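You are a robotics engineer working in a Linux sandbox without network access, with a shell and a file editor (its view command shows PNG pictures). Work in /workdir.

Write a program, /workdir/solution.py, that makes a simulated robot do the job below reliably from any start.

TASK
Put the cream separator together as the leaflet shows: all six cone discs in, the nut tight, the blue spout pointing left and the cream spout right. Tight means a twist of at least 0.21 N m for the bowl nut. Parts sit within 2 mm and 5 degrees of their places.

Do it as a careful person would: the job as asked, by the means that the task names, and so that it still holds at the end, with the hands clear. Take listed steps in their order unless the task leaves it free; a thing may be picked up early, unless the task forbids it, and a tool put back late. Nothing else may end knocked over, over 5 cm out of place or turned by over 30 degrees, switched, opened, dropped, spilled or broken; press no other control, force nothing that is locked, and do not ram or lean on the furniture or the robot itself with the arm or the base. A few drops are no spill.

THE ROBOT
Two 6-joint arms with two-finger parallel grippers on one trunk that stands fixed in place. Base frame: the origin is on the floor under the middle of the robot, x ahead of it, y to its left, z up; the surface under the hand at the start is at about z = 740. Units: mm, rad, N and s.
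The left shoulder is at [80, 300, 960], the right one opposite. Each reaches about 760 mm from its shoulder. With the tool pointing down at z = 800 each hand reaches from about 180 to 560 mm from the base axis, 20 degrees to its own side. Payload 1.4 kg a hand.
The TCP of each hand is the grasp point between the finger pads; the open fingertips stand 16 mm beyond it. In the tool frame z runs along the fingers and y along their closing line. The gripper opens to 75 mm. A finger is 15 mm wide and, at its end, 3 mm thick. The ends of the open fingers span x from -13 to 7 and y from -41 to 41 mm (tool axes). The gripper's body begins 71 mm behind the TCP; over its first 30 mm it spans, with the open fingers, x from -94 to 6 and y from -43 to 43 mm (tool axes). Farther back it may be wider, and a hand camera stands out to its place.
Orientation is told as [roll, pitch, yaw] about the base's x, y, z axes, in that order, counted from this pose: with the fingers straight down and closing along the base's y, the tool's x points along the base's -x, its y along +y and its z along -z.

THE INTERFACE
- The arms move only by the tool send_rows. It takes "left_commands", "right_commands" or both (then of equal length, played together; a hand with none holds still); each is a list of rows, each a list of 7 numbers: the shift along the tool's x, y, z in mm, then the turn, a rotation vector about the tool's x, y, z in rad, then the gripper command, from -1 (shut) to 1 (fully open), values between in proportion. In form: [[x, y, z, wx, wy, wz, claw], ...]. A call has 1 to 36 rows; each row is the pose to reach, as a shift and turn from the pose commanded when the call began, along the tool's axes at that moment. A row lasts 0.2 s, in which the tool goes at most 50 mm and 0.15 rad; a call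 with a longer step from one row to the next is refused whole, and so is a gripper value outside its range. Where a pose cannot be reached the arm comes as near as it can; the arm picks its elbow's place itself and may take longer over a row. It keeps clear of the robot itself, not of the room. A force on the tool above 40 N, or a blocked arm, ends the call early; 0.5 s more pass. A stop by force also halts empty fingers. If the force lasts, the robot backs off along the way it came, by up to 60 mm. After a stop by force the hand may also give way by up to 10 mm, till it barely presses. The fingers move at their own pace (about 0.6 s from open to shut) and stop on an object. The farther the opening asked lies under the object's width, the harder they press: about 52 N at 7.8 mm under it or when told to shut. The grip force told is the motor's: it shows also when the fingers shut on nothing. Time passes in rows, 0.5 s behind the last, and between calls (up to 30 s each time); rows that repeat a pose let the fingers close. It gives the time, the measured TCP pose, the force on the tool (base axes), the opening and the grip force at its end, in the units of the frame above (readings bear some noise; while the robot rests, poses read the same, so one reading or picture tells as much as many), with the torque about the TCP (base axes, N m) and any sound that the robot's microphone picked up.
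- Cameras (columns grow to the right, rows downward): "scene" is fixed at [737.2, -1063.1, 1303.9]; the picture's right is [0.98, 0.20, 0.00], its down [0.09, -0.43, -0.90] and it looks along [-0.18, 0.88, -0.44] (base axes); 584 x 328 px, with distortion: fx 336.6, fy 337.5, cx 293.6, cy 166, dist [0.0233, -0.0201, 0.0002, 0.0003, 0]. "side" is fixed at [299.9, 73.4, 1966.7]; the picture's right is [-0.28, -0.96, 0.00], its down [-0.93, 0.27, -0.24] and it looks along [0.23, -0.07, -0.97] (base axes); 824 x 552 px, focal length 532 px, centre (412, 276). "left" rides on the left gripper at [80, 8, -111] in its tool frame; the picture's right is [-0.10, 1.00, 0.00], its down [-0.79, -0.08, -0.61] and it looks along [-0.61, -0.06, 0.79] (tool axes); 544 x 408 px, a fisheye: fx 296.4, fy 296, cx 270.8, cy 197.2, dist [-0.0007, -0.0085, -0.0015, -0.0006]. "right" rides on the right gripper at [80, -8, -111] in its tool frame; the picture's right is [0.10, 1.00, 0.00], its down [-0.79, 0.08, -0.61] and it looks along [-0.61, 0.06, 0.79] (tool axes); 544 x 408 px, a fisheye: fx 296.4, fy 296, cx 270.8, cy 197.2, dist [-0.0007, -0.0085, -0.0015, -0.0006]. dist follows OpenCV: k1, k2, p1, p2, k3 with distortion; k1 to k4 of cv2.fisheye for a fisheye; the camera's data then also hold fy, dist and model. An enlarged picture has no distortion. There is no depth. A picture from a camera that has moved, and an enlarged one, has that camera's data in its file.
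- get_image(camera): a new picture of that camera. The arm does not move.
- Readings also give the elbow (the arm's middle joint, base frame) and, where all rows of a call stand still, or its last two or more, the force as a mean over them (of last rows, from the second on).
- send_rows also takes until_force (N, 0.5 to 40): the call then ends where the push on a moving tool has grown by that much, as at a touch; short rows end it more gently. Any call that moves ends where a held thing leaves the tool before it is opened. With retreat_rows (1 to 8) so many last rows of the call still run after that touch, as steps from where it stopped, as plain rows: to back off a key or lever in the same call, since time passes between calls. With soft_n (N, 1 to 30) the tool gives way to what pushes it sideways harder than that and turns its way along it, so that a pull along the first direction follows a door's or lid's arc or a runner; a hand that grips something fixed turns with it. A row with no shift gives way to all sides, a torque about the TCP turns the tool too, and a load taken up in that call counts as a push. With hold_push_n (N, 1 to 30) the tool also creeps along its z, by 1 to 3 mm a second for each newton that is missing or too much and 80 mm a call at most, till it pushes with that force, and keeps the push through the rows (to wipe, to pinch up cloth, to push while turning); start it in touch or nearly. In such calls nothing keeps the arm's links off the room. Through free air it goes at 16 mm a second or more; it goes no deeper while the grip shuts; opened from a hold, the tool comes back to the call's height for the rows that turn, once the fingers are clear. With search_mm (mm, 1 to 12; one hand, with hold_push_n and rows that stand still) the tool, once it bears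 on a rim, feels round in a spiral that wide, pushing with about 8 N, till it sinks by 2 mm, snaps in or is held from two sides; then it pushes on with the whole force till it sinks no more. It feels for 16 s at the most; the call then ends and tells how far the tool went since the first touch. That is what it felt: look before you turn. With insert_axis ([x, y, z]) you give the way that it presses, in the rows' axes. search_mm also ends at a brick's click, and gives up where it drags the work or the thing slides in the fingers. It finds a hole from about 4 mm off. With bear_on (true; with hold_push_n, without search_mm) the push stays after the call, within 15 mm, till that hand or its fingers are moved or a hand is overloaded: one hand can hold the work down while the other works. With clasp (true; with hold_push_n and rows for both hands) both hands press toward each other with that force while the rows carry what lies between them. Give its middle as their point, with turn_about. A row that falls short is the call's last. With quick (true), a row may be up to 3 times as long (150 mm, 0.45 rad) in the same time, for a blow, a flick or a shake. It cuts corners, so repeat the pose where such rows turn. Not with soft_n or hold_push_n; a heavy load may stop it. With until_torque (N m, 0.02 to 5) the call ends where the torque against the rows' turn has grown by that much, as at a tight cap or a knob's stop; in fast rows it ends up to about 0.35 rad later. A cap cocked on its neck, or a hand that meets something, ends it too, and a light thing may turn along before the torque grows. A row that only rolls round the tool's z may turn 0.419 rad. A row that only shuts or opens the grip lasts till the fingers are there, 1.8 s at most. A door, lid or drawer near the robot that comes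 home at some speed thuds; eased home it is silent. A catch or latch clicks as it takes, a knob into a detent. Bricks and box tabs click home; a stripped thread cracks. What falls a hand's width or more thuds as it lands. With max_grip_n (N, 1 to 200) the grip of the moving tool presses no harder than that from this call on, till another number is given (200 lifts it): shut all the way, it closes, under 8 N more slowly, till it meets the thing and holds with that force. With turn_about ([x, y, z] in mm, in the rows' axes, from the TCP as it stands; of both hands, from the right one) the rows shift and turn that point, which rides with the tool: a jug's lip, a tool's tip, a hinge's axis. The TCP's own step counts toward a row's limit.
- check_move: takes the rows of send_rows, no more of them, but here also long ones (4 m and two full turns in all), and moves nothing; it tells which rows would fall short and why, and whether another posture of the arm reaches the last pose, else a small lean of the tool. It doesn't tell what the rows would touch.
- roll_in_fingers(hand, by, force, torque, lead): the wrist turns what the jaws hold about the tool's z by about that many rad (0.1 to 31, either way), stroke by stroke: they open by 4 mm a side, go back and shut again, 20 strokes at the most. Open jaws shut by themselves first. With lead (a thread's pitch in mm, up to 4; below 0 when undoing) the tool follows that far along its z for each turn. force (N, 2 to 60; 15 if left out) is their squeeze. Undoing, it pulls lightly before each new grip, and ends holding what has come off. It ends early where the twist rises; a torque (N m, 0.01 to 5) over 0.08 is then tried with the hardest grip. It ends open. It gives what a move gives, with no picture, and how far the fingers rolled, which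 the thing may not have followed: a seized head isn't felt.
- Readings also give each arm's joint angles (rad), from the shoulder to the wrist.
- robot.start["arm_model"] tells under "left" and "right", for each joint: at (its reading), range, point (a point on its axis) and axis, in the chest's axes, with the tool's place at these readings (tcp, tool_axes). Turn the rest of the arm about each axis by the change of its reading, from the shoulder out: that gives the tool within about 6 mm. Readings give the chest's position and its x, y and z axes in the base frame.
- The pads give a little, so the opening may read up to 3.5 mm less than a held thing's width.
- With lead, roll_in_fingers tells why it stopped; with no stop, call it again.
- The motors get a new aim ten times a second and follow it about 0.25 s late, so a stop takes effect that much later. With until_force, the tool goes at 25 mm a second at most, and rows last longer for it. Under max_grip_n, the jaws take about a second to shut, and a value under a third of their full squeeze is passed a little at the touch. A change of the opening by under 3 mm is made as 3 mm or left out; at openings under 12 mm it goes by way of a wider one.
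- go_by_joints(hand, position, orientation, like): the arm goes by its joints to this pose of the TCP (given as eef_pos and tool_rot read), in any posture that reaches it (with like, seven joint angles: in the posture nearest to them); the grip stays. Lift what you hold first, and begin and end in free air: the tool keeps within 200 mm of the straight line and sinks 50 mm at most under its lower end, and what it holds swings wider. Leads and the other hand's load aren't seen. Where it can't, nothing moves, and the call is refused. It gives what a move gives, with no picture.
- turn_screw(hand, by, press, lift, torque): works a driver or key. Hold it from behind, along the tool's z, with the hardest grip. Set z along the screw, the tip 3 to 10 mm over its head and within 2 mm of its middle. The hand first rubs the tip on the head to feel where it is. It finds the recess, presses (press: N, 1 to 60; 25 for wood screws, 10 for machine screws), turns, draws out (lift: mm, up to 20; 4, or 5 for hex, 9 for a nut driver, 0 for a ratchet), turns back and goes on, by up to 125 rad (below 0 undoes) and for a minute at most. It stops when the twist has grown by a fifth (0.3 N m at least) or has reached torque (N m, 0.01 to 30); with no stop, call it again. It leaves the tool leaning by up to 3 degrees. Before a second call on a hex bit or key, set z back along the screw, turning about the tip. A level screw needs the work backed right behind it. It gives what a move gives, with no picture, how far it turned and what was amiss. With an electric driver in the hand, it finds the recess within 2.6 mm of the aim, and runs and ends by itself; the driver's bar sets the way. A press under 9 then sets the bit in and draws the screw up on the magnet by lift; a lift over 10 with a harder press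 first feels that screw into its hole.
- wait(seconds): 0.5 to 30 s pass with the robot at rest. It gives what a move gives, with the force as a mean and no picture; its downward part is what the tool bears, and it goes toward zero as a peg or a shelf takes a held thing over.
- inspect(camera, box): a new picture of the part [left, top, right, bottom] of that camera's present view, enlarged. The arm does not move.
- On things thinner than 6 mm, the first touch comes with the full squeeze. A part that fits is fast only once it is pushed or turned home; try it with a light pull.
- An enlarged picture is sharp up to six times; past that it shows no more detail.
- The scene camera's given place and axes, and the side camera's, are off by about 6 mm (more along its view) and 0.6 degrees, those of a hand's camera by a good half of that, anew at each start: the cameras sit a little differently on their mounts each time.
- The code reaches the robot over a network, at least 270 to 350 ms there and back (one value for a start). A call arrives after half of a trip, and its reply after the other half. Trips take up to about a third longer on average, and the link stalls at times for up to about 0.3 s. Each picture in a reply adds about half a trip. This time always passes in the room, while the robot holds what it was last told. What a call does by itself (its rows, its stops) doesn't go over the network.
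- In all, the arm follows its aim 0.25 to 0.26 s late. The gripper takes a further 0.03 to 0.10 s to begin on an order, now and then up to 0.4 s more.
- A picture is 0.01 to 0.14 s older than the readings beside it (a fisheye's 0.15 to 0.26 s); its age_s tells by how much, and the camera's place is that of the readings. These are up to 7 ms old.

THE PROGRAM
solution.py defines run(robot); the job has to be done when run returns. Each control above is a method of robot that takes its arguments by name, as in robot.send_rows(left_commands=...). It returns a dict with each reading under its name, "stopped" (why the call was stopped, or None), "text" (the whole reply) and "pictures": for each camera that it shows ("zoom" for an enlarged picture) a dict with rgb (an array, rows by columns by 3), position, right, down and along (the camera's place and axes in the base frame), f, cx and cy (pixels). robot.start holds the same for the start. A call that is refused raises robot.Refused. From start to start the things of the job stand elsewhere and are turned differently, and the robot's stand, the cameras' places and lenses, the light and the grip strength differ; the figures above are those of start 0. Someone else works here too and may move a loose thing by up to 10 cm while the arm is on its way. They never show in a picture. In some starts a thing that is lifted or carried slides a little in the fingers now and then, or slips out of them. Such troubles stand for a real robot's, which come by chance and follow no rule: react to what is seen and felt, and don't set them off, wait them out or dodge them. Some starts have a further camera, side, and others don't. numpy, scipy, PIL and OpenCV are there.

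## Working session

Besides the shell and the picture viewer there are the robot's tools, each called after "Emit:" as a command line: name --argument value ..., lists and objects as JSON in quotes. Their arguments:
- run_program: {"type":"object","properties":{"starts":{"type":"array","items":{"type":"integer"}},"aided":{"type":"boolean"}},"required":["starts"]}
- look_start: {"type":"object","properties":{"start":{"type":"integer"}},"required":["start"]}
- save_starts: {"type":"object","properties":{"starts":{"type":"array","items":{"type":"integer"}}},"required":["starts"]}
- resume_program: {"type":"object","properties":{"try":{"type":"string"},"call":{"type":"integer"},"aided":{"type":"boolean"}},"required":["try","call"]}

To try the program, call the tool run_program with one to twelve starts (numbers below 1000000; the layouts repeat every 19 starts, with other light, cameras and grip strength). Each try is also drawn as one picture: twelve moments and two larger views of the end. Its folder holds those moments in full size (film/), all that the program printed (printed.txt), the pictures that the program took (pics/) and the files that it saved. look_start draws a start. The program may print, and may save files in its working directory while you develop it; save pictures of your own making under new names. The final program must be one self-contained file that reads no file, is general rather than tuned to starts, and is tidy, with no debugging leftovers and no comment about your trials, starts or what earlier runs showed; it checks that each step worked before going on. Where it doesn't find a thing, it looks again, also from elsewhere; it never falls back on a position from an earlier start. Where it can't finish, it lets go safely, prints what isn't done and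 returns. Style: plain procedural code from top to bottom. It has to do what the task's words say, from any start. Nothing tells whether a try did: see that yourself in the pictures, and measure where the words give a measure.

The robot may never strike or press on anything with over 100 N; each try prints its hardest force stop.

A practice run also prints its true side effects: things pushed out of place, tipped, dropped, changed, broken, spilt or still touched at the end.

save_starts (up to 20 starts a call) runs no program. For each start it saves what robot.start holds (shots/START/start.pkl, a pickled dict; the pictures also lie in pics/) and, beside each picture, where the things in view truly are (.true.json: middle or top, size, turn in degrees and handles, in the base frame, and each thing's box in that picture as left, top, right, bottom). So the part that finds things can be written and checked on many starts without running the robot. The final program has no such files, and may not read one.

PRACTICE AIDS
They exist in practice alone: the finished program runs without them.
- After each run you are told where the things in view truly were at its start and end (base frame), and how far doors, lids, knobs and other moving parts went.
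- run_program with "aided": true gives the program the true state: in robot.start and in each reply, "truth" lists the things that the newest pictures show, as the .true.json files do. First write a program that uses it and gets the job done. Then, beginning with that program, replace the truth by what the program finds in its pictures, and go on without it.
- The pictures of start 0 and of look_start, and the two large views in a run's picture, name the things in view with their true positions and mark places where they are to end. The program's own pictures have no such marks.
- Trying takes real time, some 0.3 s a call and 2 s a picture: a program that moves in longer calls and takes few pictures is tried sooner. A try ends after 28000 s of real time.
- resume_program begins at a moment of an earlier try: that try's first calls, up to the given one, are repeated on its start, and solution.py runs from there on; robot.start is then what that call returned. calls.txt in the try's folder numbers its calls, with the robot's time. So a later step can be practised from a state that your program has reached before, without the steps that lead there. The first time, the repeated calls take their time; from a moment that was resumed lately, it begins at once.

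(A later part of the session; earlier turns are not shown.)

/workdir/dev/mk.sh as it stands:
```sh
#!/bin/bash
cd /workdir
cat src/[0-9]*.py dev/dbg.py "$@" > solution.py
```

Emit:
run_program --starts '[152,153,154,155,158,165,166,167]'

```text
start 152: the program ran to its end; ended at 1821 s after 739 calls; force stops 0; side effects: none; picture: runs/050_start152/film.png
truly, at the start (base frame, mm): sealing ring middle [395.0, 323.0, 762.0], turned -91.0 degrees; cone disc middle [394.0, 235.0, 769.0], turned -91.0 degrees; cone disc middle [393.0, 147.0, 769.0], turned -91.0 degrees; cone disc middle [392.0, 59.0, 769.0], turned -91.0 degrees; cone disc middle [485.0, 322.0, 769.0], turned -91.0 degrees; cone disc middle [484.0, 234.0, 769.0], turned -91.0 degrees; cone disc middle [483.0, 146.0, 769.0], turned -91.0 degrees; necked disc middle [482.0, 58.0, 778.0], turned -91.0 degrees; bowl hood middle [479.0, -68.0, 773.0], turned -83.0 degrees; milk spout middle [646.0, 53.0, 770.0], turned 117.0 degrees; cream spout middle [436.0, -312.0, 761.0], turned -96.0 degrees; float chamber middle [648.0, -283.0, 768.0], turned 103.0 degrees; float middle [526.0, -559.0, 752.0], turned -35.0 degrees; milk can middle [707.0, -496.0, 783.0], turned -154.0 degrees; bowl nut middle [395.0, -79.0, 746.0], turned -22.0 degrees; peg board middle [439.0, 191.0, 760.0], turned -91.0 degrees
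truly, at the end (base frame, mm): sealing ring middle [595.0, -101.0, 850.0], turned -165.0 degrees; cone disc middle [595.0, -101.0, 871.0], turned -132.0 degrees; cone disc middle [595.0, -101.0, 867.0], turned -132.0 degrees; cone disc middle [595.0, -101.0, 863.0], turned -109.0 degrees; cone disc middle [595.0, -100.0, 879.0], turned -107.0 degrees; cone disc middle [595.0, -100.0, 883.0], turned -130.0 degrees; cone disc middle [595.0, -100.0, 875.0], turned -146.0 degrees; necked disc middle [595.0, -100.0, 896.0], turned -113.0 degrees; bowl hood middle [595.0, -100.0, 885.0], turned -87.0 degrees; milk spout middle [595.0, -61.0, 870.0], turned 91.0 degrees; cream spout middle [594.0, -135.0, 897.0], turned -91.0 degrees; float chamber middle [595.0, -98.0, 940.0], turned 112.0 degrees; float middle [594.0, -99.0, 950.0], turned 16.0 degrees; milk can middle [595.0, -99.0, 1003.0], turned -114.0 degrees; bowl nut middle [595.0, -100.0, 925.0], turned 27.0 degrees; peg board middle [439.0, 191.0, 760.0], turned -91.0 degrees
truly, parts that move: separator crank turns from 0 (shut) to 360 (open) degrees: -0 at the start, -0 to -0 on the way, -0 at the end
The separator is put together.

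start 153: the program ran to its end; ended at 2552 s after 966 calls; force stops 0; side effects: none; picture: runs/050_start153/film.png
truly, at the start (base frame, mm): sealing ring middle [478.0, 301.0, 762.0], turned -96.0 degrees; cone disc middle [469.0, 213.0, 769.0], turned -96.0 degrees; cone disc middle [461.0, 125.0, 769.0], turned -96.0 degrees; cone disc middle [452.0, 38.0, 769.0], turned -96.0 degrees; cone disc middle [568.0, 292.0, 769.0], turned -96.0 degrees; cone disc middle [559.0, 204.0, 769.0], turned -96.0 degrees; cone disc middle [550.0, 117.0, 769.0], turned -96.0 degrees; necked disc middle [541.0, 29.0, 778.0], turned -96.0 degrees; bowl hood middle [502.0, -100.0, 773.0], turned -138.0 degrees; milk spout middle [705.0, 67.0, 770.0], turned 84.0 degrees; cream spout middle [554.0, -289.0, 761.0], turned -96.0 degrees; float chamber middle [805.0, -247.0, 768.0], turned 73.0 degrees; float middle [515.0, -559.0, 752.0], turned 7.0 degrees; milk can middle [701.0, -527.0, 783.0], turned 81.0 degrees; bowl nut middle [409.0, -176.0, 746.0], turned -9.0 degrees; peg board middle [510.0, 165.0, 760.0], turned -96.0 degrees
truly, at the end (base frame, mm): sealing ring middle [646.0, -150.0, 850.0], turned -113.0 degrees; cone disc middle [646.0, -150.0, 871.0], turned -133.0 degrees; cone disc middle [646.0, -150.0, 867.0], turned -145.0 degrees; cone disc middle [646.0, -150.0, 863.0], turned -122.0 degrees; cone disc middle [645.0, -150.0, 882.0], turned -116.0 degrees; cone disc middle [645.0, -150.0, 878.0], turned -116.0 degrees; cone disc middle [645.0, -150.0, 875.0], turned -144.0 degrees; necked disc middle [645.0, -150.0, 895.0], turned -115.0 degrees; bowl hood middle [644.0, -150.0, 885.0], turned -146.0 degrees; milk spout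 middle [643.0, -114.0, 870.0], turned 91.0 degrees; cream spout middle [644.0, -188.0, 897.0], turned -89.0 degrees; float chamber middle [643.0, -152.0, 940.0], turned 69.0 degrees; float middle [641.0, -155.0, 950.0], turned 44.0 degrees; milk can middle [701.0, -527.0, 783.0], turned 81.0 degrees; bowl nut middle [645.0, -150.0, 925.0], turned 72.0 degrees; peg board middle [510.0, 165.0, 760.0], turned -96.0 degrees
truly, parts that move: separator crank turns from 0 (shut) to 360 (open) degrees: -0 at the start, -0 to -0 on the way, -0 at the end
Not done: float, can

start 154: the program ran to its end; ended at 2000 s after 807 calls; force stops 0; side effects: none; picture: runs/050_start154/film.png
truly, at the start (base frame, mm): sealing ring middle [446.0, 349.0, 762.0], turned -93.0 degrees; cone disc middle [443.0, 261.0, 769.0], turned -93.0 degrees; cone disc middle [439.0, 173.0, 769.0], turned -93.0 degrees; cone disc middle [435.0, 85.0, 769.0], turned -93.0 degrees; cone disc middle [536.0, 345.0, 769.0], turned -93.0 degrees; cone disc middle [532.0, 257.0, 769.0], turned -93.0 degrees; cone disc middle [529.0, 169.0, 769.0], turned -93.0 degrees; necked disc middle [525.0, 81.0, 778.0], turned -93.0 degrees; bowl hood middle [751.0, -243.0, 773.0], turned 122.0 degrees; milk spout middle [670.0, 162.0, 770.0], turned -93.0 degrees; cream spout middle [448.0, -285.0, 761.0], turned -79.0 degrees; float chamber middle [621.0, -296.0, 768.0], turned -87.0 degrees; float middle [488.0, -573.0, 752.0], turned 53.0 degrees; milk can middle [680.0, -534.0, 783.0], turned 73.0 degrees; bowl nut middle [471.0, -50.0, 746.0], turned 95.0 degrees; peg board middle [486.0, 215.0, 760.0], turned -93.0 degrees
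truly, at the end (base frame, mm): sealing ring middle [596.0, -100.0, 850.0], turned -166.0 degrees; cone disc middle [595.0, -100.0, 871.0], turned -127.0 degrees; cone disc middle [595.0, -100.0, 867.0], turned -133.0 degrees; cone disc middle [595.0, -100.0, 863.0], turned -123.0 degrees; cone disc middle [594.0, -100.0, 882.0], turned -117.0 degrees; cone disc middle [595.0, -100.0, 879.0], turned -141.0 degrees; cone disc middle [595.0, -100.0, 875.0], turned -146.0 degrees; bowl hood middle [594.0, -100.0, 885.0], turned 149.0 degrees; milk spout middle [597.0, -62.0, 870.0], turned 88.0 degrees; cream spout middle [596.0, -136.0, 897.0], turned -89.0 degrees; float chamber middle [595.0, -99.0, 940.0], turned -69.0 degrees; float middle [595.0, -98.0, 950.0], turned 105.0 degrees; milk can middle [595.0, -98.0, 1003.0], turned 116.0 degrees; bowl nut middle [595.0, -100.0, 925.0], turned 166.0 degrees; peg board middle [485.0, 215.0, 760.0], turned -93.0 degrees
truly, parts that move: separator crank turns from 0 (shut) to 360 (open) degrees: -0 at the start, -0 to -0 on the way, -0 at the end
The milk spout has left the fingers.
The separator is put together.

start 155: the program ran to its end; ended at 1764 s after 703 calls; force stops 0; side effects: none; picture: runs/050_start155/film.png
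truly, at the start (base frame, mm): sealing ring middle [409.0, 363.0, 762.0], turned -86.0 degrees; cone disc middle [416.0, 275.0, 769.0], turned -86.0 degrees; cone disc middle [422.0, 187.0, 769.0], turned -86.0 degrees; cone disc middle [428.0, 100.0, 769.0], turned -86.0 degrees; cone disc middle [499.0, 369.0, 769.0], turned -86.0 degrees; cone disc middle [505.0, 281.0, 769.0], turned -86.0 degrees; cone disc middle [511.0, 194.0, 769.0], turned -86.0 degrees; necked disc middle [518.0, 106.0, 778.0], turned -86.0 degrees; bowl hood middle [747.0, 32.0, 773.0], turned -108.0 degrees; milk spout middle [642.0, 317.0, 770.0], turned 87.0 degrees; cream spout middle [495.0, -137.0, 761.0], turned -97.0 degrees; float chamber middle [711.0, -96.0, 768.0], turned -179.0 degrees; float middle [461.0, -381.0, 752.0], turned -82.0 degrees; milk can middle [661.0, -392.0, 783.0], turned 113.0 degrees; bowl nut middle [437.0, 22.0, 746.0], turned -150.0 degrees; peg board middle [463.0, 234.0, 760.0], turned -86.0 degrees
truly, at the end (base frame, mm): sealing ring middle [595.0, -1.0, 850.0], turned -164.0 degrees; cone disc middle [595.0, 0.0, 863.0], turned -56.0 degrees; cone disc middle [595.0, 0.0, 867.0], turned -123.0 degrees; cone disc middle [595.0, 0.0, 871.0], turned -105.0 degrees; cone disc middle [595.0, 0.0, 875.0], turned -115.0 degrees; cone disc middle [595.0, 0.0, 878.0], turned -106.0 degrees; cone disc middle [595.0, 0.0, 882.0], turned -106.0 degrees; necked disc middle [595.0, 0.0, 895.0], turned -94.0 degrees; bowl hood middle [595.0, 0.0, 885.0], turned -97.0 degrees; milk spout middle [595.0, 38.0, 870.0], turned 91.0 degrees; cream spout middle [596.0, -36.0, 897.0], turned -89.0 degrees; float chamber middle [595.0, 1.0, 940.0], turned -176.0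 degrees; float middle [595.0, 0.0, 950.0], turned -41.0 degrees; milk can middle [594.0, 0.0, 1003.0], turned 142.0 degrees; bowl nut middle [595.0, 0.0, 925.0], turned -81.0 degrees; peg board middle [463.0, 234.0, 760.0], turned -86.0 degrees
truly, parts that move: separator crank turns from 0 (shut) to 360 (open) degrees: -0 at the start, -0 to -0 on the way, -0 at the end
The separator is put together.

start 158: the program ran to its end; ended at 1630 s after 637 calls; force stops 0; side effects: none; picture: runs/050_start158/film.png
truly, at the start (base frame, mm): sealing ring middle [458.0, 345.0, 762.0], turned -97.0 degrees; cone disc middle [447.0, 257.0, 769.0], turned -97.0 degrees; cone disc middle [437.0, 170.0, 769.0], turned -97.0 degrees; cone disc middle [427.0, 83.0, 769.0], turned -97.0 degrees; cone disc middle [547.0, 334.0, 769.0], turned -97.0 degrees; cone disc middle [537.0, 247.0, 769.0], turned -97.0 degrees; cone disc middle [526.0, 159.0, 769.0], turned -97.0 degrees; necked disc middle [516.0, 72.0, 778.0], turned -97.0 degrees; bowl hood middle [477.0, -69.0, 773.0], turned 94.0 degrees; milk spout middle [689.0, 189.0, 770.0], turned 93.0 degrees; cream spout middle [442.0, -340.0, 761.0], turned -99.0 degrees; float chamber middle [695.0, -235.0, 768.0], turned 6.0 degrees; float middle [486.0, -566.0, 752.0], turned 114.0 degrees; milk can middle [656.0, -449.0, 783.0], turned -93.0 degrees; bowl nut middle [365.0, -55.0, 746.0], turned 119.0 degrees; peg board middle [487.0, 208.0, 760.0], turned -97.0 degrees
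truly, at the end (base frame, mm): sealing ring middle [595.0, -100.0, 850.0], turned -172.0 degrees; cone disc middle [595.0, -100.0, 871.0], turned -127.0 degrees; cone disc middle [595.0, -100.0, 867.0], turned -139.0 degrees; cone disc middle [595.0, -100.0, 863.0], turned -116.0 degrees; cone disc middle [595.0, -100.0, 882.0], turned -104.0 degrees; cone disc middle [594.0, -100.0, 878.0], turned -141.0 degrees; cone disc middle [595.0, -100.0, 875.0], turned -139.0 degrees; necked disc middle [595.0, -100.0, 895.0], turned -115.0 degrees; bowl hood middle [596.0, -100.0, 885.0], turned 97.0 degrees; milk spout middle [596.0, -63.0, 870.0], turned 90.0 degrees; cream spout middle [595.0, -137.0, 897.0], turned -92.0 degrees; float chamber middle [595.0, -100.0, 940.0], turned 1.0 degrees; float middle [596.0, -100.0, 950.0], turned 164.0 degrees; milk can middle [595.0, -100.0, 1003.0], turned -60.0 degrees; bowl nut middle [595.0, -100.0, 925.0], turned -178.0 degrees; peg board middle [487.0, 208.0, 760.0], turned -97.0 degrees
truly, parts that move: separator crank turns from 0 (shut) to 360 (open) degrees: -0 at the start, -0 to -0 on the way, -0 at the end
The separator is put together.

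start 165: the program ran to its end; ended at 2600 s after 1286 calls; force stops 0; side effects: none; picture: runs/050_start165/film.png
truly, at the start (base frame, mm): sealing ring middle [448.0, 458.0, 762.0], turned -87.0 degrees; cone disc middle [453.0, 370.0, 769.0], turned -87.0 degrees; cone disc middle [458.0, 282.0, 769.0], turned -87.0 degrees; cone disc middle [463.0, 194.0, 769.0], turned -87.0 degrees; cone disc middle [538.0, 463.0, 769.0], turned -87.0 degrees; cone disc middle [543.0, 375.0, 769.0], turned -87.0 degrees; cone disc middle [548.0, 287.0, 769.0], turned -87.0 degrees; necked disc middle [553.0, 199.0, 778.0], turned -87.0 degrees; bowl hood middle [524.0, 94.0, 773.0], turned 72.0 degrees; milk spout middle [691.0, 263.0, 770.0], turned 89.0 degrees; cream spout middle [485.0, -105.0, 761.0], turned -175.0 degrees; float chamber middle [679.0, -119.0, 768.0], turned -9.0 degrees; float middle [517.0, -268.0, 752.0], turned 162.0 degrees; milk can middle [751.0, -413.0, 783.0], turned 18.0 degrees; bowl nut middle [574.0, -1.0, 746.0], turned -18.0 degrees; peg board middle [500.0, 328.0, 760.0], turned -87.0 degrees
truly, at the end (base frame, mm): sealing ring middle [645.0, 50.0, 850.0], turned -158.0 degrees; cone disc middle [645.0, 50.0, 863.0], turned -126.0 degrees; cone disc middle [645.0, 50.0, 871.0], turned -109.0 degrees; cone disc middle [645.0, 50.0, 867.0], turned -109.0 degrees; cone disc middle [645.0, 50.0, 875.0], turned -86.0 degrees; cone disc middle [645.0, 50.0, 878.0], turned -132.0 degrees; cone disc middle [645.0, 50.0, 882.0], turned -103.0 degrees; necked disc middle [645.0, 50.0, 895.0], turned -99.0 degrees; milk spout middle [645.0, 87.0, 870.0], turned 89.0 degrees; cream spout middle [645.0,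 13.0, 897.0], turned -90.0 degrees; float chamber middle [645.0, 51.0, 940.0], turned 0.0 degrees; float middle [646.0, 51.0, 950.0], turned -169.0 degrees; milk can middle [645.0, 51.0, 1003.0], turned 74.0 degrees; peg board middle [500.0, 328.0, 760.0], turned -87.0 degrees
truly, parts that move: separator crank turns from 0 (shut) to 360 (open) degrees: -0 at the start, -0 to -0 on the way, -0 at the end
The separator is put together.

start 166: the program ran to its end; ended at 1663 s after 660 calls; force stops 0; side effects: none; picture: runs/050_start166/film.png
truly, at the start (base frame, mm): sealing ring middle [399.0, 332.0, 762.0], turned -88.0 degrees; cone disc middle [403.0, 244.0, 769.0], turned -88.0 degrees; cone disc middle [406.0, 156.0, 769.0], turned -88.0 degrees; cone disc middle [409.0, 68.0, 769.0], turned -88.0 degrees; cone disc middle [489.0, 335.0, 769.0], turned -88.0 degrees; cone disc middle [493.0, 247.0, 769.0], turned -88.0 degrees; cone disc middle [496.0, 159.0, 769.0], turned -88.0 degrees; necked disc middle [499.0, 71.0, 778.0], turned -88.0 degrees; bowl hood middle [490.0, -63.0, 773.0], turned -156.0 degrees; milk spout middle [640.0, 56.0, 770.0], turned -89.0 degrees; cream spout middle [461.0, -297.0, 761.0], turned -95.0 degrees; float chamber middle [653.0, -261.0, 768.0], turned 20.0 degrees; float middle [366.0, -479.0, 752.0], turned -73.0 degrees; milk can middle [586.0, -554.0, 783.0], turned 12.0 degrees; bowl nut middle [483.0, -146.0, 746.0], turned -9.0 degrees; peg board middle [449.0, 202.0, 760.0], turned -88.0 degrees
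truly, at the end (base frame, mm): sealing ring middle [595.0, -101.0, 850.0], turned -85.0 degrees; cone disc middle [595.0, -100.0, 867.0], turned -125.0 degrees; cone disc middle [596.0, -100.0, 863.0], turned -134.0 degrees; cone disc middle [595.0, -100.0, 871.0], turned -111.0 degrees; cone disc middle [595.0, -100.0, 875.0], turned -107.0 degrees; cone disc middle [595.0, -100.0, 882.0], turned -115.0 degrees; cone disc middle [595.0, -100.0, 878.0], turned -131.0 degrees; necked disc middle [595.0, -100.0, 895.0], turned -103.0 degrees; bowl hood middle [595.0, -99.0, 885.0], turned -142.0 degrees; milk spout middle [596.0, -62.0, 870.0], turned 90.0 degrees; cream spout middle [595.0, -136.0, 897.0], turned -91.0 degrees; float chamber middle [595.0, -99.0, 940.0], turned 21.0 degrees; float middle [595.0, -99.0, 950.0], turned -27.0 degrees; milk can middle [595.0, -99.0, 1003.0], turned 60.0 degrees; bowl nut middle [595.0, -100.0, 925.0], turned 107.0 degrees; peg board middle [449.0, 202.0, 760.0], turned -88.0 degrees
truly, parts that move: separator crank turns from 0 (shut) to 360 (open) degrees: -0 at the start, -0 to -0 on the way, -0 at the end
The separator is put together.

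start 167: the program ran to its end; ended at 2219 s after 857 calls; force stops 0; side effects: none; picture: runs/050_start167/film.png
truly, at the start (base frame, mm): sealing ring middle [471.0, 361.0, 762.0], turned -93.0 degrees; cone disc middle [466.0, 273.0, 769.0], turned -93.0 degrees; cone disc middle [462.0, 186.0, 769.0], turned -93.0 degrees; cone disc middle [458.0, 98.0, 769.0], turned -93.0 degrees; cone disc middle [561.0, 357.0, 769.0], turned -93.0 degrees; cone disc middle [556.0, 269.0, 769.0], turned -93.0 degrees; cone disc middle [552.0, 181.0, 769.0], turned -93.0 degrees; necked disc middle [548.0, 93.0, 778.0], turned -93.0 degrees; bowl hood middle [467.0, -4.0, 773.0], turned -101.0 degrees; milk spout middle [704.0, 206.0, 770.0], turned -108.0 degrees; cream spout middle [500.0, -237.0, 761.0], turned -90.0 degrees; float chamber middle [706.0, -194.0, 768.0], turned 79.0 degrees; float middle [478.0, -410.0, 752.0], turned -14.0 degrees; milk can middle [744.0, -400.0, 783.0], turned 98.0 degrees; bowl nut middle [529.0, -99.0, 746.0], turned -150.0 degrees; peg board middle [509.0, 227.0, 760.0], turned -93.0 degrees
truly, at the end (base frame, mm): sealing ring middle [645.0, -50.0, 850.0], turned -168.0 degrees; cone disc middle [644.0, -50.0, 871.0], turned -149.0 degrees; cone disc middle [644.0, -50.0, 867.0], turned -126.0 degrees; cone disc middle [645.0, -50.0, 863.0], turned -86.0 degrees; cone disc middle [645.0, -51.0, 882.0], turned -107.0 degrees; cone disc middle [645.0, -51.0, 878.0], turned -135.0 degrees; cone disc middle [645.0, -50.0, 875.0], turned -114.0 degrees; necked disc middle [645.0, -50.0, 895.0], turned -90.0 degrees; bowl hood middle [644.0, -50.0, 885.0], turned -117.0 degrees; milk spout middle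 [646.0, -12.0, 870.0], turned 89.0 degrees; cream spout middle [646.0, -86.0, 897.0], turned -89.0 degrees; float chamber middle [645.0, -50.0, 940.0], turned 66.0 degrees; float middle [645.0, -49.0, 950.0], turned 21.0 degrees; milk can middle [645.0, -50.0, 1003.0], turned 151.0 degrees; peg board middle [509.0, 228.0, 760.0], turned -93.0 degrees
truly, parts that move: separator crank turns from 0 (shut) to 360 (open) degrees: -0 at the start, -0 to -0 on the way, -0 at the end
The separator is put together.
```

```bash
cd /workdir && ls runs/050_start153 && wc -l runs/050_start153/calls.txt && head -5 runs/050_start153/calls.txt | cut -c1-300 && ls runs/050_start153/pics | tail -5; cat dev/dbg.py
```

```text
calls.txt
film
film.png
pics
printed.txt
solution.py
966 runs/050_start153/calls.txt
1 1.2 s go_by_joints
2 2.3 s go_by_joints
3 5.8 s send_rows
4 6.0 s get_image
5 10.9 s send_rows
982_zoom.png
993_right.json
993_right.png
995_zoom.json
995_zoom.png
# ---- development aids (never part of the final program)
import pickle, time, functools
NAME={'sealing ring':'ring','cone disc':'disc','bowl hood':'hood','bowl nut':'nut','float chamber':'chamber','milk can':'can'}
DBG=SimpleNamespace(n=0,save=True,quiet=False,moves=False,log=[],calls=0,last=None,lines=[],depth=0,echo=False,clock=0,truth=False)
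np.set_printoptions(suppress=True,precision=1,linewidth=170)
def say(*a):
    line=' '.join(str(x) for x in a); DBG.lines.append('[%d] '%DBG.calls+'  '*DBG.depth+line)
    if DBG.echo: print(DBG.lines[-1])
    else: open('trace.txt','a').write(DBG.lines[-1]+'\n')
def true_things(tr):
    out=[]
    for t in tr:
        k=NAME.get(t['name'],t['name'])
        if k not in SECTION: continue
        y=t['yaw']*DEG; c=np.array(t['centre'][:2])
        if k.endswith('spout'): c=c-37*np.array([np.cos(y),np.sin(y)])
        out.append([k,pose([*c,t['foot_top_z'][0]],spin(2,y)),t])
    return out
_match=match
def match(picture,expected,prior,edges_at):
    r=_match(picture,expected,prior,edges_at); DBG.match=(r[0],expected,edges_at); return r
_refine=refine
def refine(picture,T,expected,prior,edges_at):
    r=_refine(picture,T,expected,prior,edges_at); DBG.match=(r[0],expected,edges_at); return r
_observe=observe_solid
def observe_solid(picture,name,shape,need):
    fit=_observe(picture,name,shape,need); T,E,edges_at=DBG.match
    if DBG.quiet: return fit
    DBG.n+=1; W=eye_pose(picture)@T
    say('see#%d'%DBG.n,picture['hand'][0],'z' if picture.get('model') is None else 'w',name+'-tube'*(shape=='tube'),'fit %.2f'%fit,'OK' if fit>=need else 'NO','at',W[:3,3],'axis',W[:2,2]/DEG,*(['yaw %.1f'%(yaw_of(W)/DEG)] if 'spout' in name else []),'inno',difference(T,E)[:3])
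    if DBG.save:
        im=(255*(picture['rgb']/255.)**0.7).astype(np.uint8)
        for u in drawn(picture,T,edges_at(T,5))[0]: cv2.circle(im,(int(u[0]*8),int(u[1]*8)),6,(0,255,0) if fit>=need else (255,0,0),-1,cv2.LINE_AA,3)
        im=np.ascontiguousarray(im[::-1,::-1]); cv2.putText(im,'%d %s %.2f'%(DBG.n,name,fit),(4,16),0,0.55,(255,255,0),1)
        cv2.imwrite('see_%03d.jpg'%DBG.n,im[...,::-1],[1,80])
    return fit
def tell(hand,what=''):
    a=world.arms[hand]; T=tool_pose(hand)
    say(what,hand[0],'tcp',T[:3,3],'open %.1f'%a.opening,'F',a.force,'M',np.round(a.torque*100))
def truth_now(*kinds):
    r=world.robot.get_image(camera='side' if 'side' in world.robot.start['pictures'] else 'scene')
    for k,T,t in true_things(r.get('truth',[])):
        if k in kinds: say('TRUE',k,T[:3,3],'top',t['foot_top_z'][1],'tilt',t['tilt'],'yaw',t['yaw'])
def snap(tag,cam='scene',X=None,half=25):
    p=world.robot.start['pictures'][cam]; c=project(p,carry_points(inverse(camera_pose(p)),np.array(X,float)))
    im=world.robot.inspect(camera=cam,box=[int(c[0]-half),int(c[1]-half),int(c[0]+half),int(c[1]+half)])['pictures']['zoom']['rgb']
    cv2.imwrite('snap_%s.jpg'%tag,(255*(im/255.)**0.7).astype(np.uint8)[...,::-1])
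def checkpoint(tag):
    d={k:v for k,v in vars(world).items() if k!='robot'}; d['_start']=world.robot.start; d['_calls']=DBG.calls
    d['_start']={k:v for k,v in d['_start'].items() if k!='pictures'}|{'pictures':{c:{k:v for k,v in p.items() if k!='rgb'} for c,p in d['_start']['pictures'].items()}}
    pickle.dump(d,open('world_%03d.pkl'%DBG.calls,'wb')); say('CHECKPOINT',tag)
class Counted:
    def __init__(s,robot,start=None): s.r=robot; s.start=start or robot.start; s.Refused=robot.Refused
    def __getattr__(s,k):
        f=getattr(s.r,k)
        def g(**kw):
            DBG.calls+=1; r=f(**kw); DBG.last=r; DBG.clock=r.get('clock',DBG.clock)
            if r.get('truth'): DBG.truth=r['truth']
            if r.get('stopped'): say('STOPPED',r['stopped'])
            if r.get('sound'): say('SOUND',r['sound'])
            if k=='wait': say('wait')
            return r
        return g
def restore(robot,path):
    d=pickle.load(open(path,'rb')); DBG.calls=d.pop('_calls'); st=d.pop('_start'); vars(world).update(d); world.robot=Counted(robot,st)
    if 'left_eef_pos' in robot.start: note(robot.start)
def short(x):
    if isinstance(x,SimpleNamespace): return '{'+' '.join('%s=%s'%(k,'%.0f'%(v/DEG) if k in('tilt','heading','slant') else short(v)) for k,v in vars(x).items())+'}'
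    if isinstance(x,np.ndarray): return '<%s y%.0f>'%(x[:3,3].round(),yaw_of(x)/DEG) if x.shape==(4,4) else str(x) if x.size<8 else '..'
    if isinstance(x,(float,np.floating)): return '%.1f'%x
    if isinstance(x,(list,tuple)): return '('+','.join(short(v) for v in x[:4])+')'
    if isinstance(x,dict): return '..'
    return getattr(x,'__name__',None) or str(x)
def traced(name,quiet=False,after=None,before=None):
    if name not in globals(): return
    f=globals()[name]
    def g(*a,**k):
        if before: before(*a,**k)
        say('>',name,*map(short,a)); DBG.depth+=1; q=DBG.quiet; DBG.quiet=q or quiet
        try: r=f(*a,**k)
        finally: DBG.depth-=1; DBG.quiet=q
        if r is not None: say('<',name,short(r))
        if after: after(r,*a,**k)
        return r
    globals()[name]=g
def watched(name,after):
    if name not in globals(): return
    f=globals()[name]
    def g(*a,**k):
        r=f(*a,**k); after(r,*a,**k); return r
    globals()[name]=g
```

View /workdir/runs/050_start153/film.png

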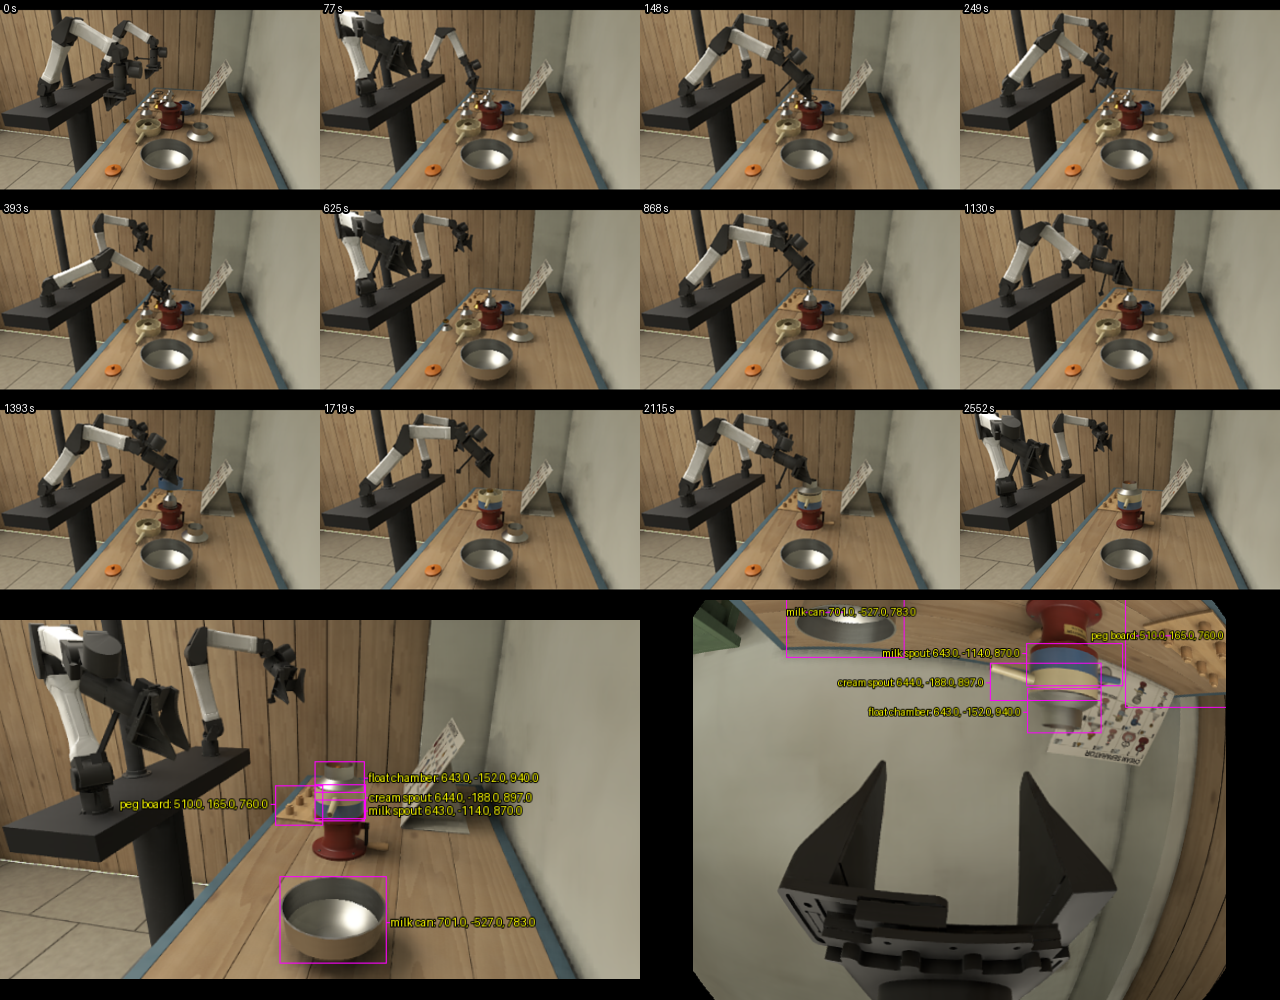

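```bash
cd /workdir && python - <<'EOF'
import glob,cv2,numpy as np,os
fs=sorted(glob.glob('runs/050_start153/pics/*.png'),key=lambda f:int(os.path.basename(f).split('_')[0]))
print(len(fs)); fs=fs[-72:]
ims=[]
for f in fs:
    im=cv2.imread(f)[::-1,::-1]; im=cv2.resize(im,(160,150),interpolation=cv2.INTER_AREA); im=(255*(im/255.)**0.7).astype(np.uint8).copy()
    cv2.putText(im,os.path.basename(f)[:-4],(2,12),0,0.4,(0,255,255),1); ims.append(im)
cv2.imwrite('tmp/a.png',np.vstack([np.hstack(ims[i:i+9]) for i in range(0,72,9)]))
EOF
tail -130 runs/050_start153/calls.txt | awk '{printf "%s:%s:%s ", $1,$2,substr($4,1,4)}'
```

```text
263
837:2226.8:send 838:2227.1:get_ 839:2230.5:send 840:2230.9:insp 841:2233.5:send 842:2236.4:send 843:2238.7:send 844:2240.9:send 845:2243.8:send 846:2247.3:send 847:2247.6:insp 848:2255.5:send 849:2258.3:send 850:2258.7:insp 851:2259.5:insp 852:2262.5:send 853:2265.2:send 854:2267.8:send 855:2270.5:send 856:2270.8:insp 857:2271.6:insp 858:2274.7:send 859:2277.3:send 860:2280.1:send 861:2282.8:send 862:2283.2:insp 863:2284.1:insp 864:2287.2:send 865:2289.8:send 866:2292.7:send 867:2295.3:send 868:2300.6:send 869:2300.9:insp 870:2301.8:insp 871:2307.1:send 872:2311.1:send 873:2315.2:send 874:2319.4:send 875:2323.5:send 876:2327.7:send 877:2331.8:send 878:2335.8:send 879:2339.9:send 880:2344.1:send 881:2348.4:send 882:2350.1:send 883:2353.1:send 884:2356.0:send 885:2356.3:insp 886:2357.1:insp 887:2357.8:insp 888:2361.3:send 889:2361.7:get_ 890:2365.2:send 891:2365.6:insp 892:2368.6:send 893:2371.2:send 894:2374.5:send 895:2377.1:send 896:2379.8:send 897:2382.5:send 898:2385.6:send 899:2387.2:send 900:2390.2:send 901:2393.0:send 902:2393.3:get_ 903:2396.7:send 904:2397.0:insp 905:2400.0:send 906:2402.7:send 907:2405.9:send 908:2408.6:send 909:2411.3:send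 910:2414.0:send 911:2417.0:send 912:2418.7:send 913:2421.7:send 914:2424.4:send 915:2424.8:get_ 916:2428.2:send 917:2428.6:insp 918:2431.6:send 919:2434.2:send 920:2437.4:send 921:2440.1:send 922:2442.7:send 923:2445.3:send 924:2448.6:send 925:2450.3:send 926:2453.4:send 927:2455.9:send 928:2456.3:get_ 929:2459.7:send 930:2460.0:insp 931:2462.9:send 932:2465.6:send 933:2468.9:send 934:2471.5:send 935:2474.1:send 936:2476.8:send 937:2479.8:send 938:2481.5:send 939:2484.5:send 940:2487.0:send 941:2487.3:get_ 942:2490.7:send 943:2491.1:insp 944:2494.2:send 945:2496.8:send 946:2500.1:send 947:2502.7:send 948:2505.4:send 949:2508.0:send 950:2511.1:send 951:2512.7:send 952:2515.8:send 953:2518.4:send 954:2518.7:get_ 955:2522.1:send 956:2522.5:insp 957:2525.4:send 958:2528.1:send 959:2531.3:send 960:2534.0:send 961:2536.6:send 962:2539.2:send 963:2542.3:send 964:2544.0:send 965:2547.0:send 966:2552.2:send 
```

View /workdir/tmp/a.png

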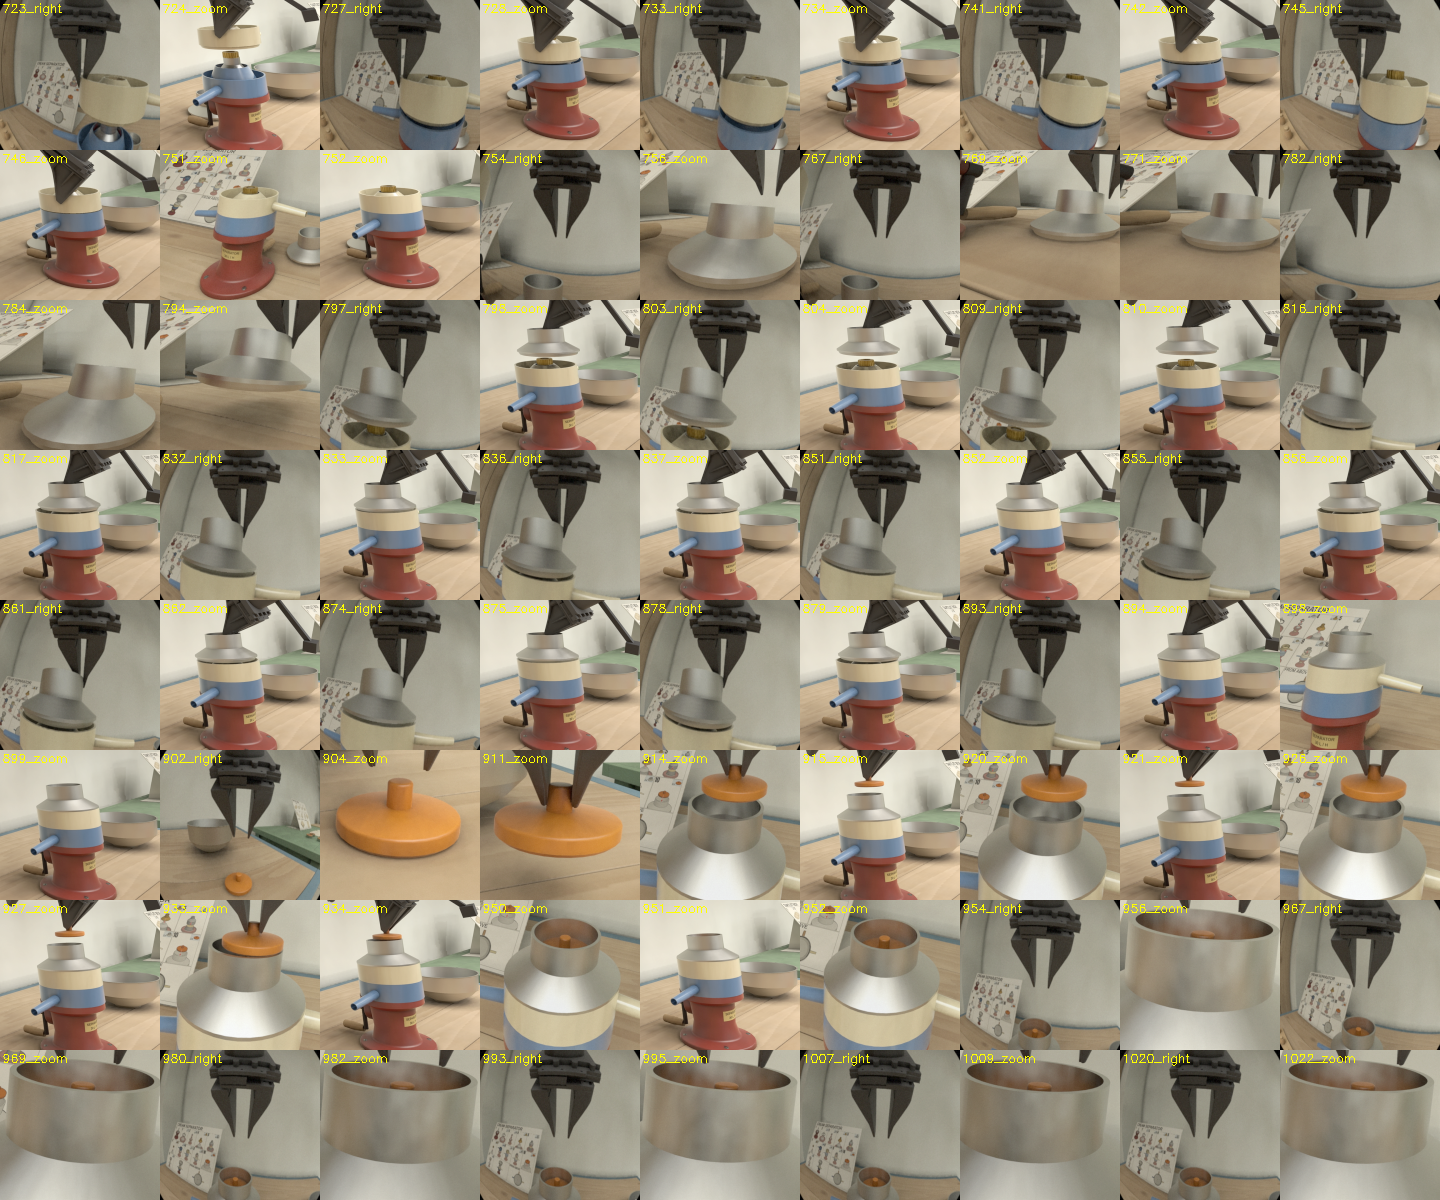

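```bash
cd /workdir && python - <<'EOF'
import glob,cv2,numpy as np,os
ims=[]
for n in ('911_zoom','914_zoom','926_zoom','927_zoom','933_zoom','934_zoom','952_zoom','956_zoom'):
    im=cv2.imread('runs/050_start153/pics/%s.png'%n)[::-1,::-1]; im=cv2.resize(im,(380,380),interpolation=cv2.INTER_AREA); im=(255*(im/255.)**0.7).astype(np.uint8).copy()
    cv2.putText(im,n,(2,14),0,0.5,(0,0,255),1); ims.append(im)
cv2.imwrite('tmp/a.png',np.vstack([np.hstack(ims[i:i+4]) for i in (0,4)]))
EOF
cp solution.py tmp/final_050.py; dev/mk.sh dev/full.py
```

```text
(no output)
```

View /workdir/tmp/a.png

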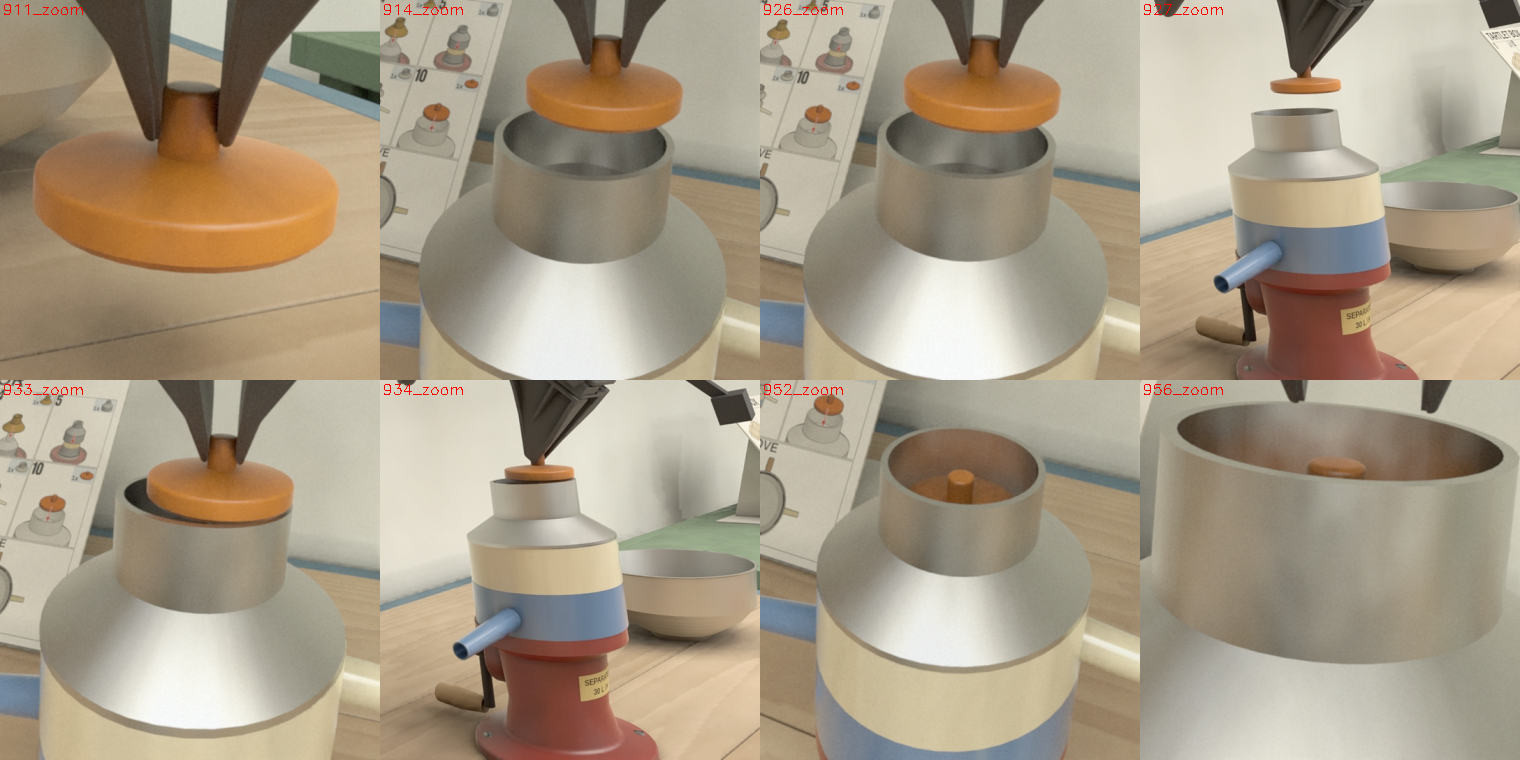

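Emit:
run_program --starts '[153,165]' --aided true

```text
start 153: the program ran to its end; ended at 4971 s after 1793 calls; force stops 1, the hardest at 40 N; side effects: none; picture: runs/051_start153/film.png
truly, at the start (base frame, mm): sealing ring middle [478.0, 301.0, 762.0], turned -96.0 degrees; cone disc middle [469.0, 213.0, 769.0], turned -96.0 degrees; cone disc middle [461.0, 125.0, 769.0], turned -96.0 degrees; cone disc middle [452.0, 38.0, 769.0], turned -96.0 degrees; cone disc middle [568.0, 292.0, 769.0], turned -96.0 degrees; cone disc middle [559.0, 204.0, 769.0], turned -96.0 degrees; cone disc middle [550.0, 117.0, 769.0], turned -96.0 degrees; necked disc middle [541.0, 29.0, 778.0], turned -96.0 degrees; bowl hood middle [502.0, -100.0, 773.0], turned -138.0 degrees; milk spout middle [705.0, 67.0, 770.0], turned 84.0 degrees; cream spout middle [554.0, -289.0, 761.0], turned -96.0 degrees; float chamber middle [805.0, -247.0, 768.0], turned 73.0 degrees; float middle [515.0, -559.0, 752.0], turned 7.0 degrees; milk can middle [701.0, -527.0, 783.0], turned 81.0 degrees; bowl nut middle [409.0, -176.0, 746.0], turned -9.0 degrees; peg board middle [510.0, 165.0, 760.0], turned -96.0 degrees
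truly, at the end (base frame, mm): sealing ring middle [645.0, -149.0, 850.0], turned 153.0 degrees; cone disc middle [645.0, -150.0, 871.0], turned -133.0 degrees; cone disc middle [645.0, -150.0, 867.0], turned -144.0 degrees; cone disc middle [645.0, -150.0, 883.0], turned -112.0 degrees; cone disc middle [645.0, -150.0, 879.0], turned -112.0 degrees; cone disc middle [645.0, -150.0, 875.0], turned -144.0 degrees; bowl hood middle [645.0, -150.0, 885.0], turned -146.0 degrees; milk spout middle [643.0, -114.0, 870.0], turned 95.0 degrees; cream spout middle [651.0, -187.0, 897.0], turned -82.0 degrees; float chamber middle [645.0, -150.0, 940.0], turned 117.0 degrees; float middle [645.0, -150.0, 950.0], turned 49.0 degrees; milk can middle [646.0, -150.0, 1003.0], turned 107.0 degrees; bowl nut middle [645.0, -150.0, 925.0], turned 74.0 degrees; peg board middle [510.0, 165.0, 760.0], turned -96.0 degrees
truly, parts that move: separator crank turns from 0 (shut) to 360 (open) degrees: -0 at the start, -0 to -0 on the way, -0 at the end
Not done: cream spout
calls 1793 clock 4968.0 wall 10:16 11:13

start 165: the program ran to its end; ended at 2686 s after 1339 calls; force stops 0; side effects: none; picture: runs/051_start165/film.png
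truly, at the start (base frame, mm): sealing ring middle [448.0, 458.0, 762.0], turned -87.0 degrees; cone disc middle [453.0, 370.0, 769.0], turned -87.0 degrees; cone disc middle [458.0, 282.0, 769.0], turned -87.0 degrees; cone disc middle [463.0, 194.0, 769.0], turned -87.0 degrees; cone disc middle [538.0, 463.0, 769.0], turned -87.0 degrees; cone disc middle [543.0, 375.0, 769.0], turned -87.0 degrees; cone disc middle [548.0, 287.0, 769.0], turned -87.0 degrees; necked disc middle [553.0, 199.0, 778.0], turned -87.0 degrees; bowl hood middle [524.0, 94.0, 773.0], turned 72.0 degrees; milk spout middle [691.0, 263.0, 770.0], turned 89.0 degrees; cream spout middle [485.0, -105.0, 761.0], turned -175.0 degrees; float chamber middle [679.0, -119.0, 768.0], turned -9.0 degrees; float middle [517.0, -268.0, 752.0], turned 162.0 degrees; milk can middle [751.0, -413.0, 783.0], turned 18.0 degrees; bowl nut middle [574.0, -1.0, 746.0], turned -18.0 degrees; peg board middle [500.0, 328.0, 760.0], turned -87.0 degrees
truly, at the end (base frame, mm): sealing ring middle [645.0, 49.0, 850.0], turned -154.0 degrees; cone disc middle [645.0, 50.0, 863.0], turned -128.0 degrees; cone disc middle [645.0, 50.0, 871.0], turned -109.0 degrees; cone disc middle [645.0, 50.0, 867.0], turned -109.0 degrees; cone disc middle [645.0, 50.0, 875.0], turned -91.0 degrees; cone disc middle [645.0, 50.0, 878.0], turned -128.0 degrees; cone disc middle [645.0, 50.0, 882.0], turned -102.0 degrees; necked disc middle [645.0, 50.0, 895.0], turned -97.0 degrees; milk spout middle [644.0, 86.0, 870.0], turned 90.0 degrees; cream spout middle [644.0, 13.0, 897.0], turned -90.0 degrees; float chamber middle [645.0, 50.0, 940.0], turned -2.0 degrees; float middle [644.0, 50.0, 950.0], turned -177.0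 degrees; milk can middle [645.0, 50.0, 1003.0], turned 74.0 degrees; peg board middle [500.0, 328.0, 760.0], turned -87.0 degrees
truly, parts that move: separator crank turns from 0 (shut) to 360 (open) degrees: -0 at the start, -0 to -0 on the way, -0 at the end
The separator is put together.
calls 1339 clock 2685.1 wall 10:16 10:49
```

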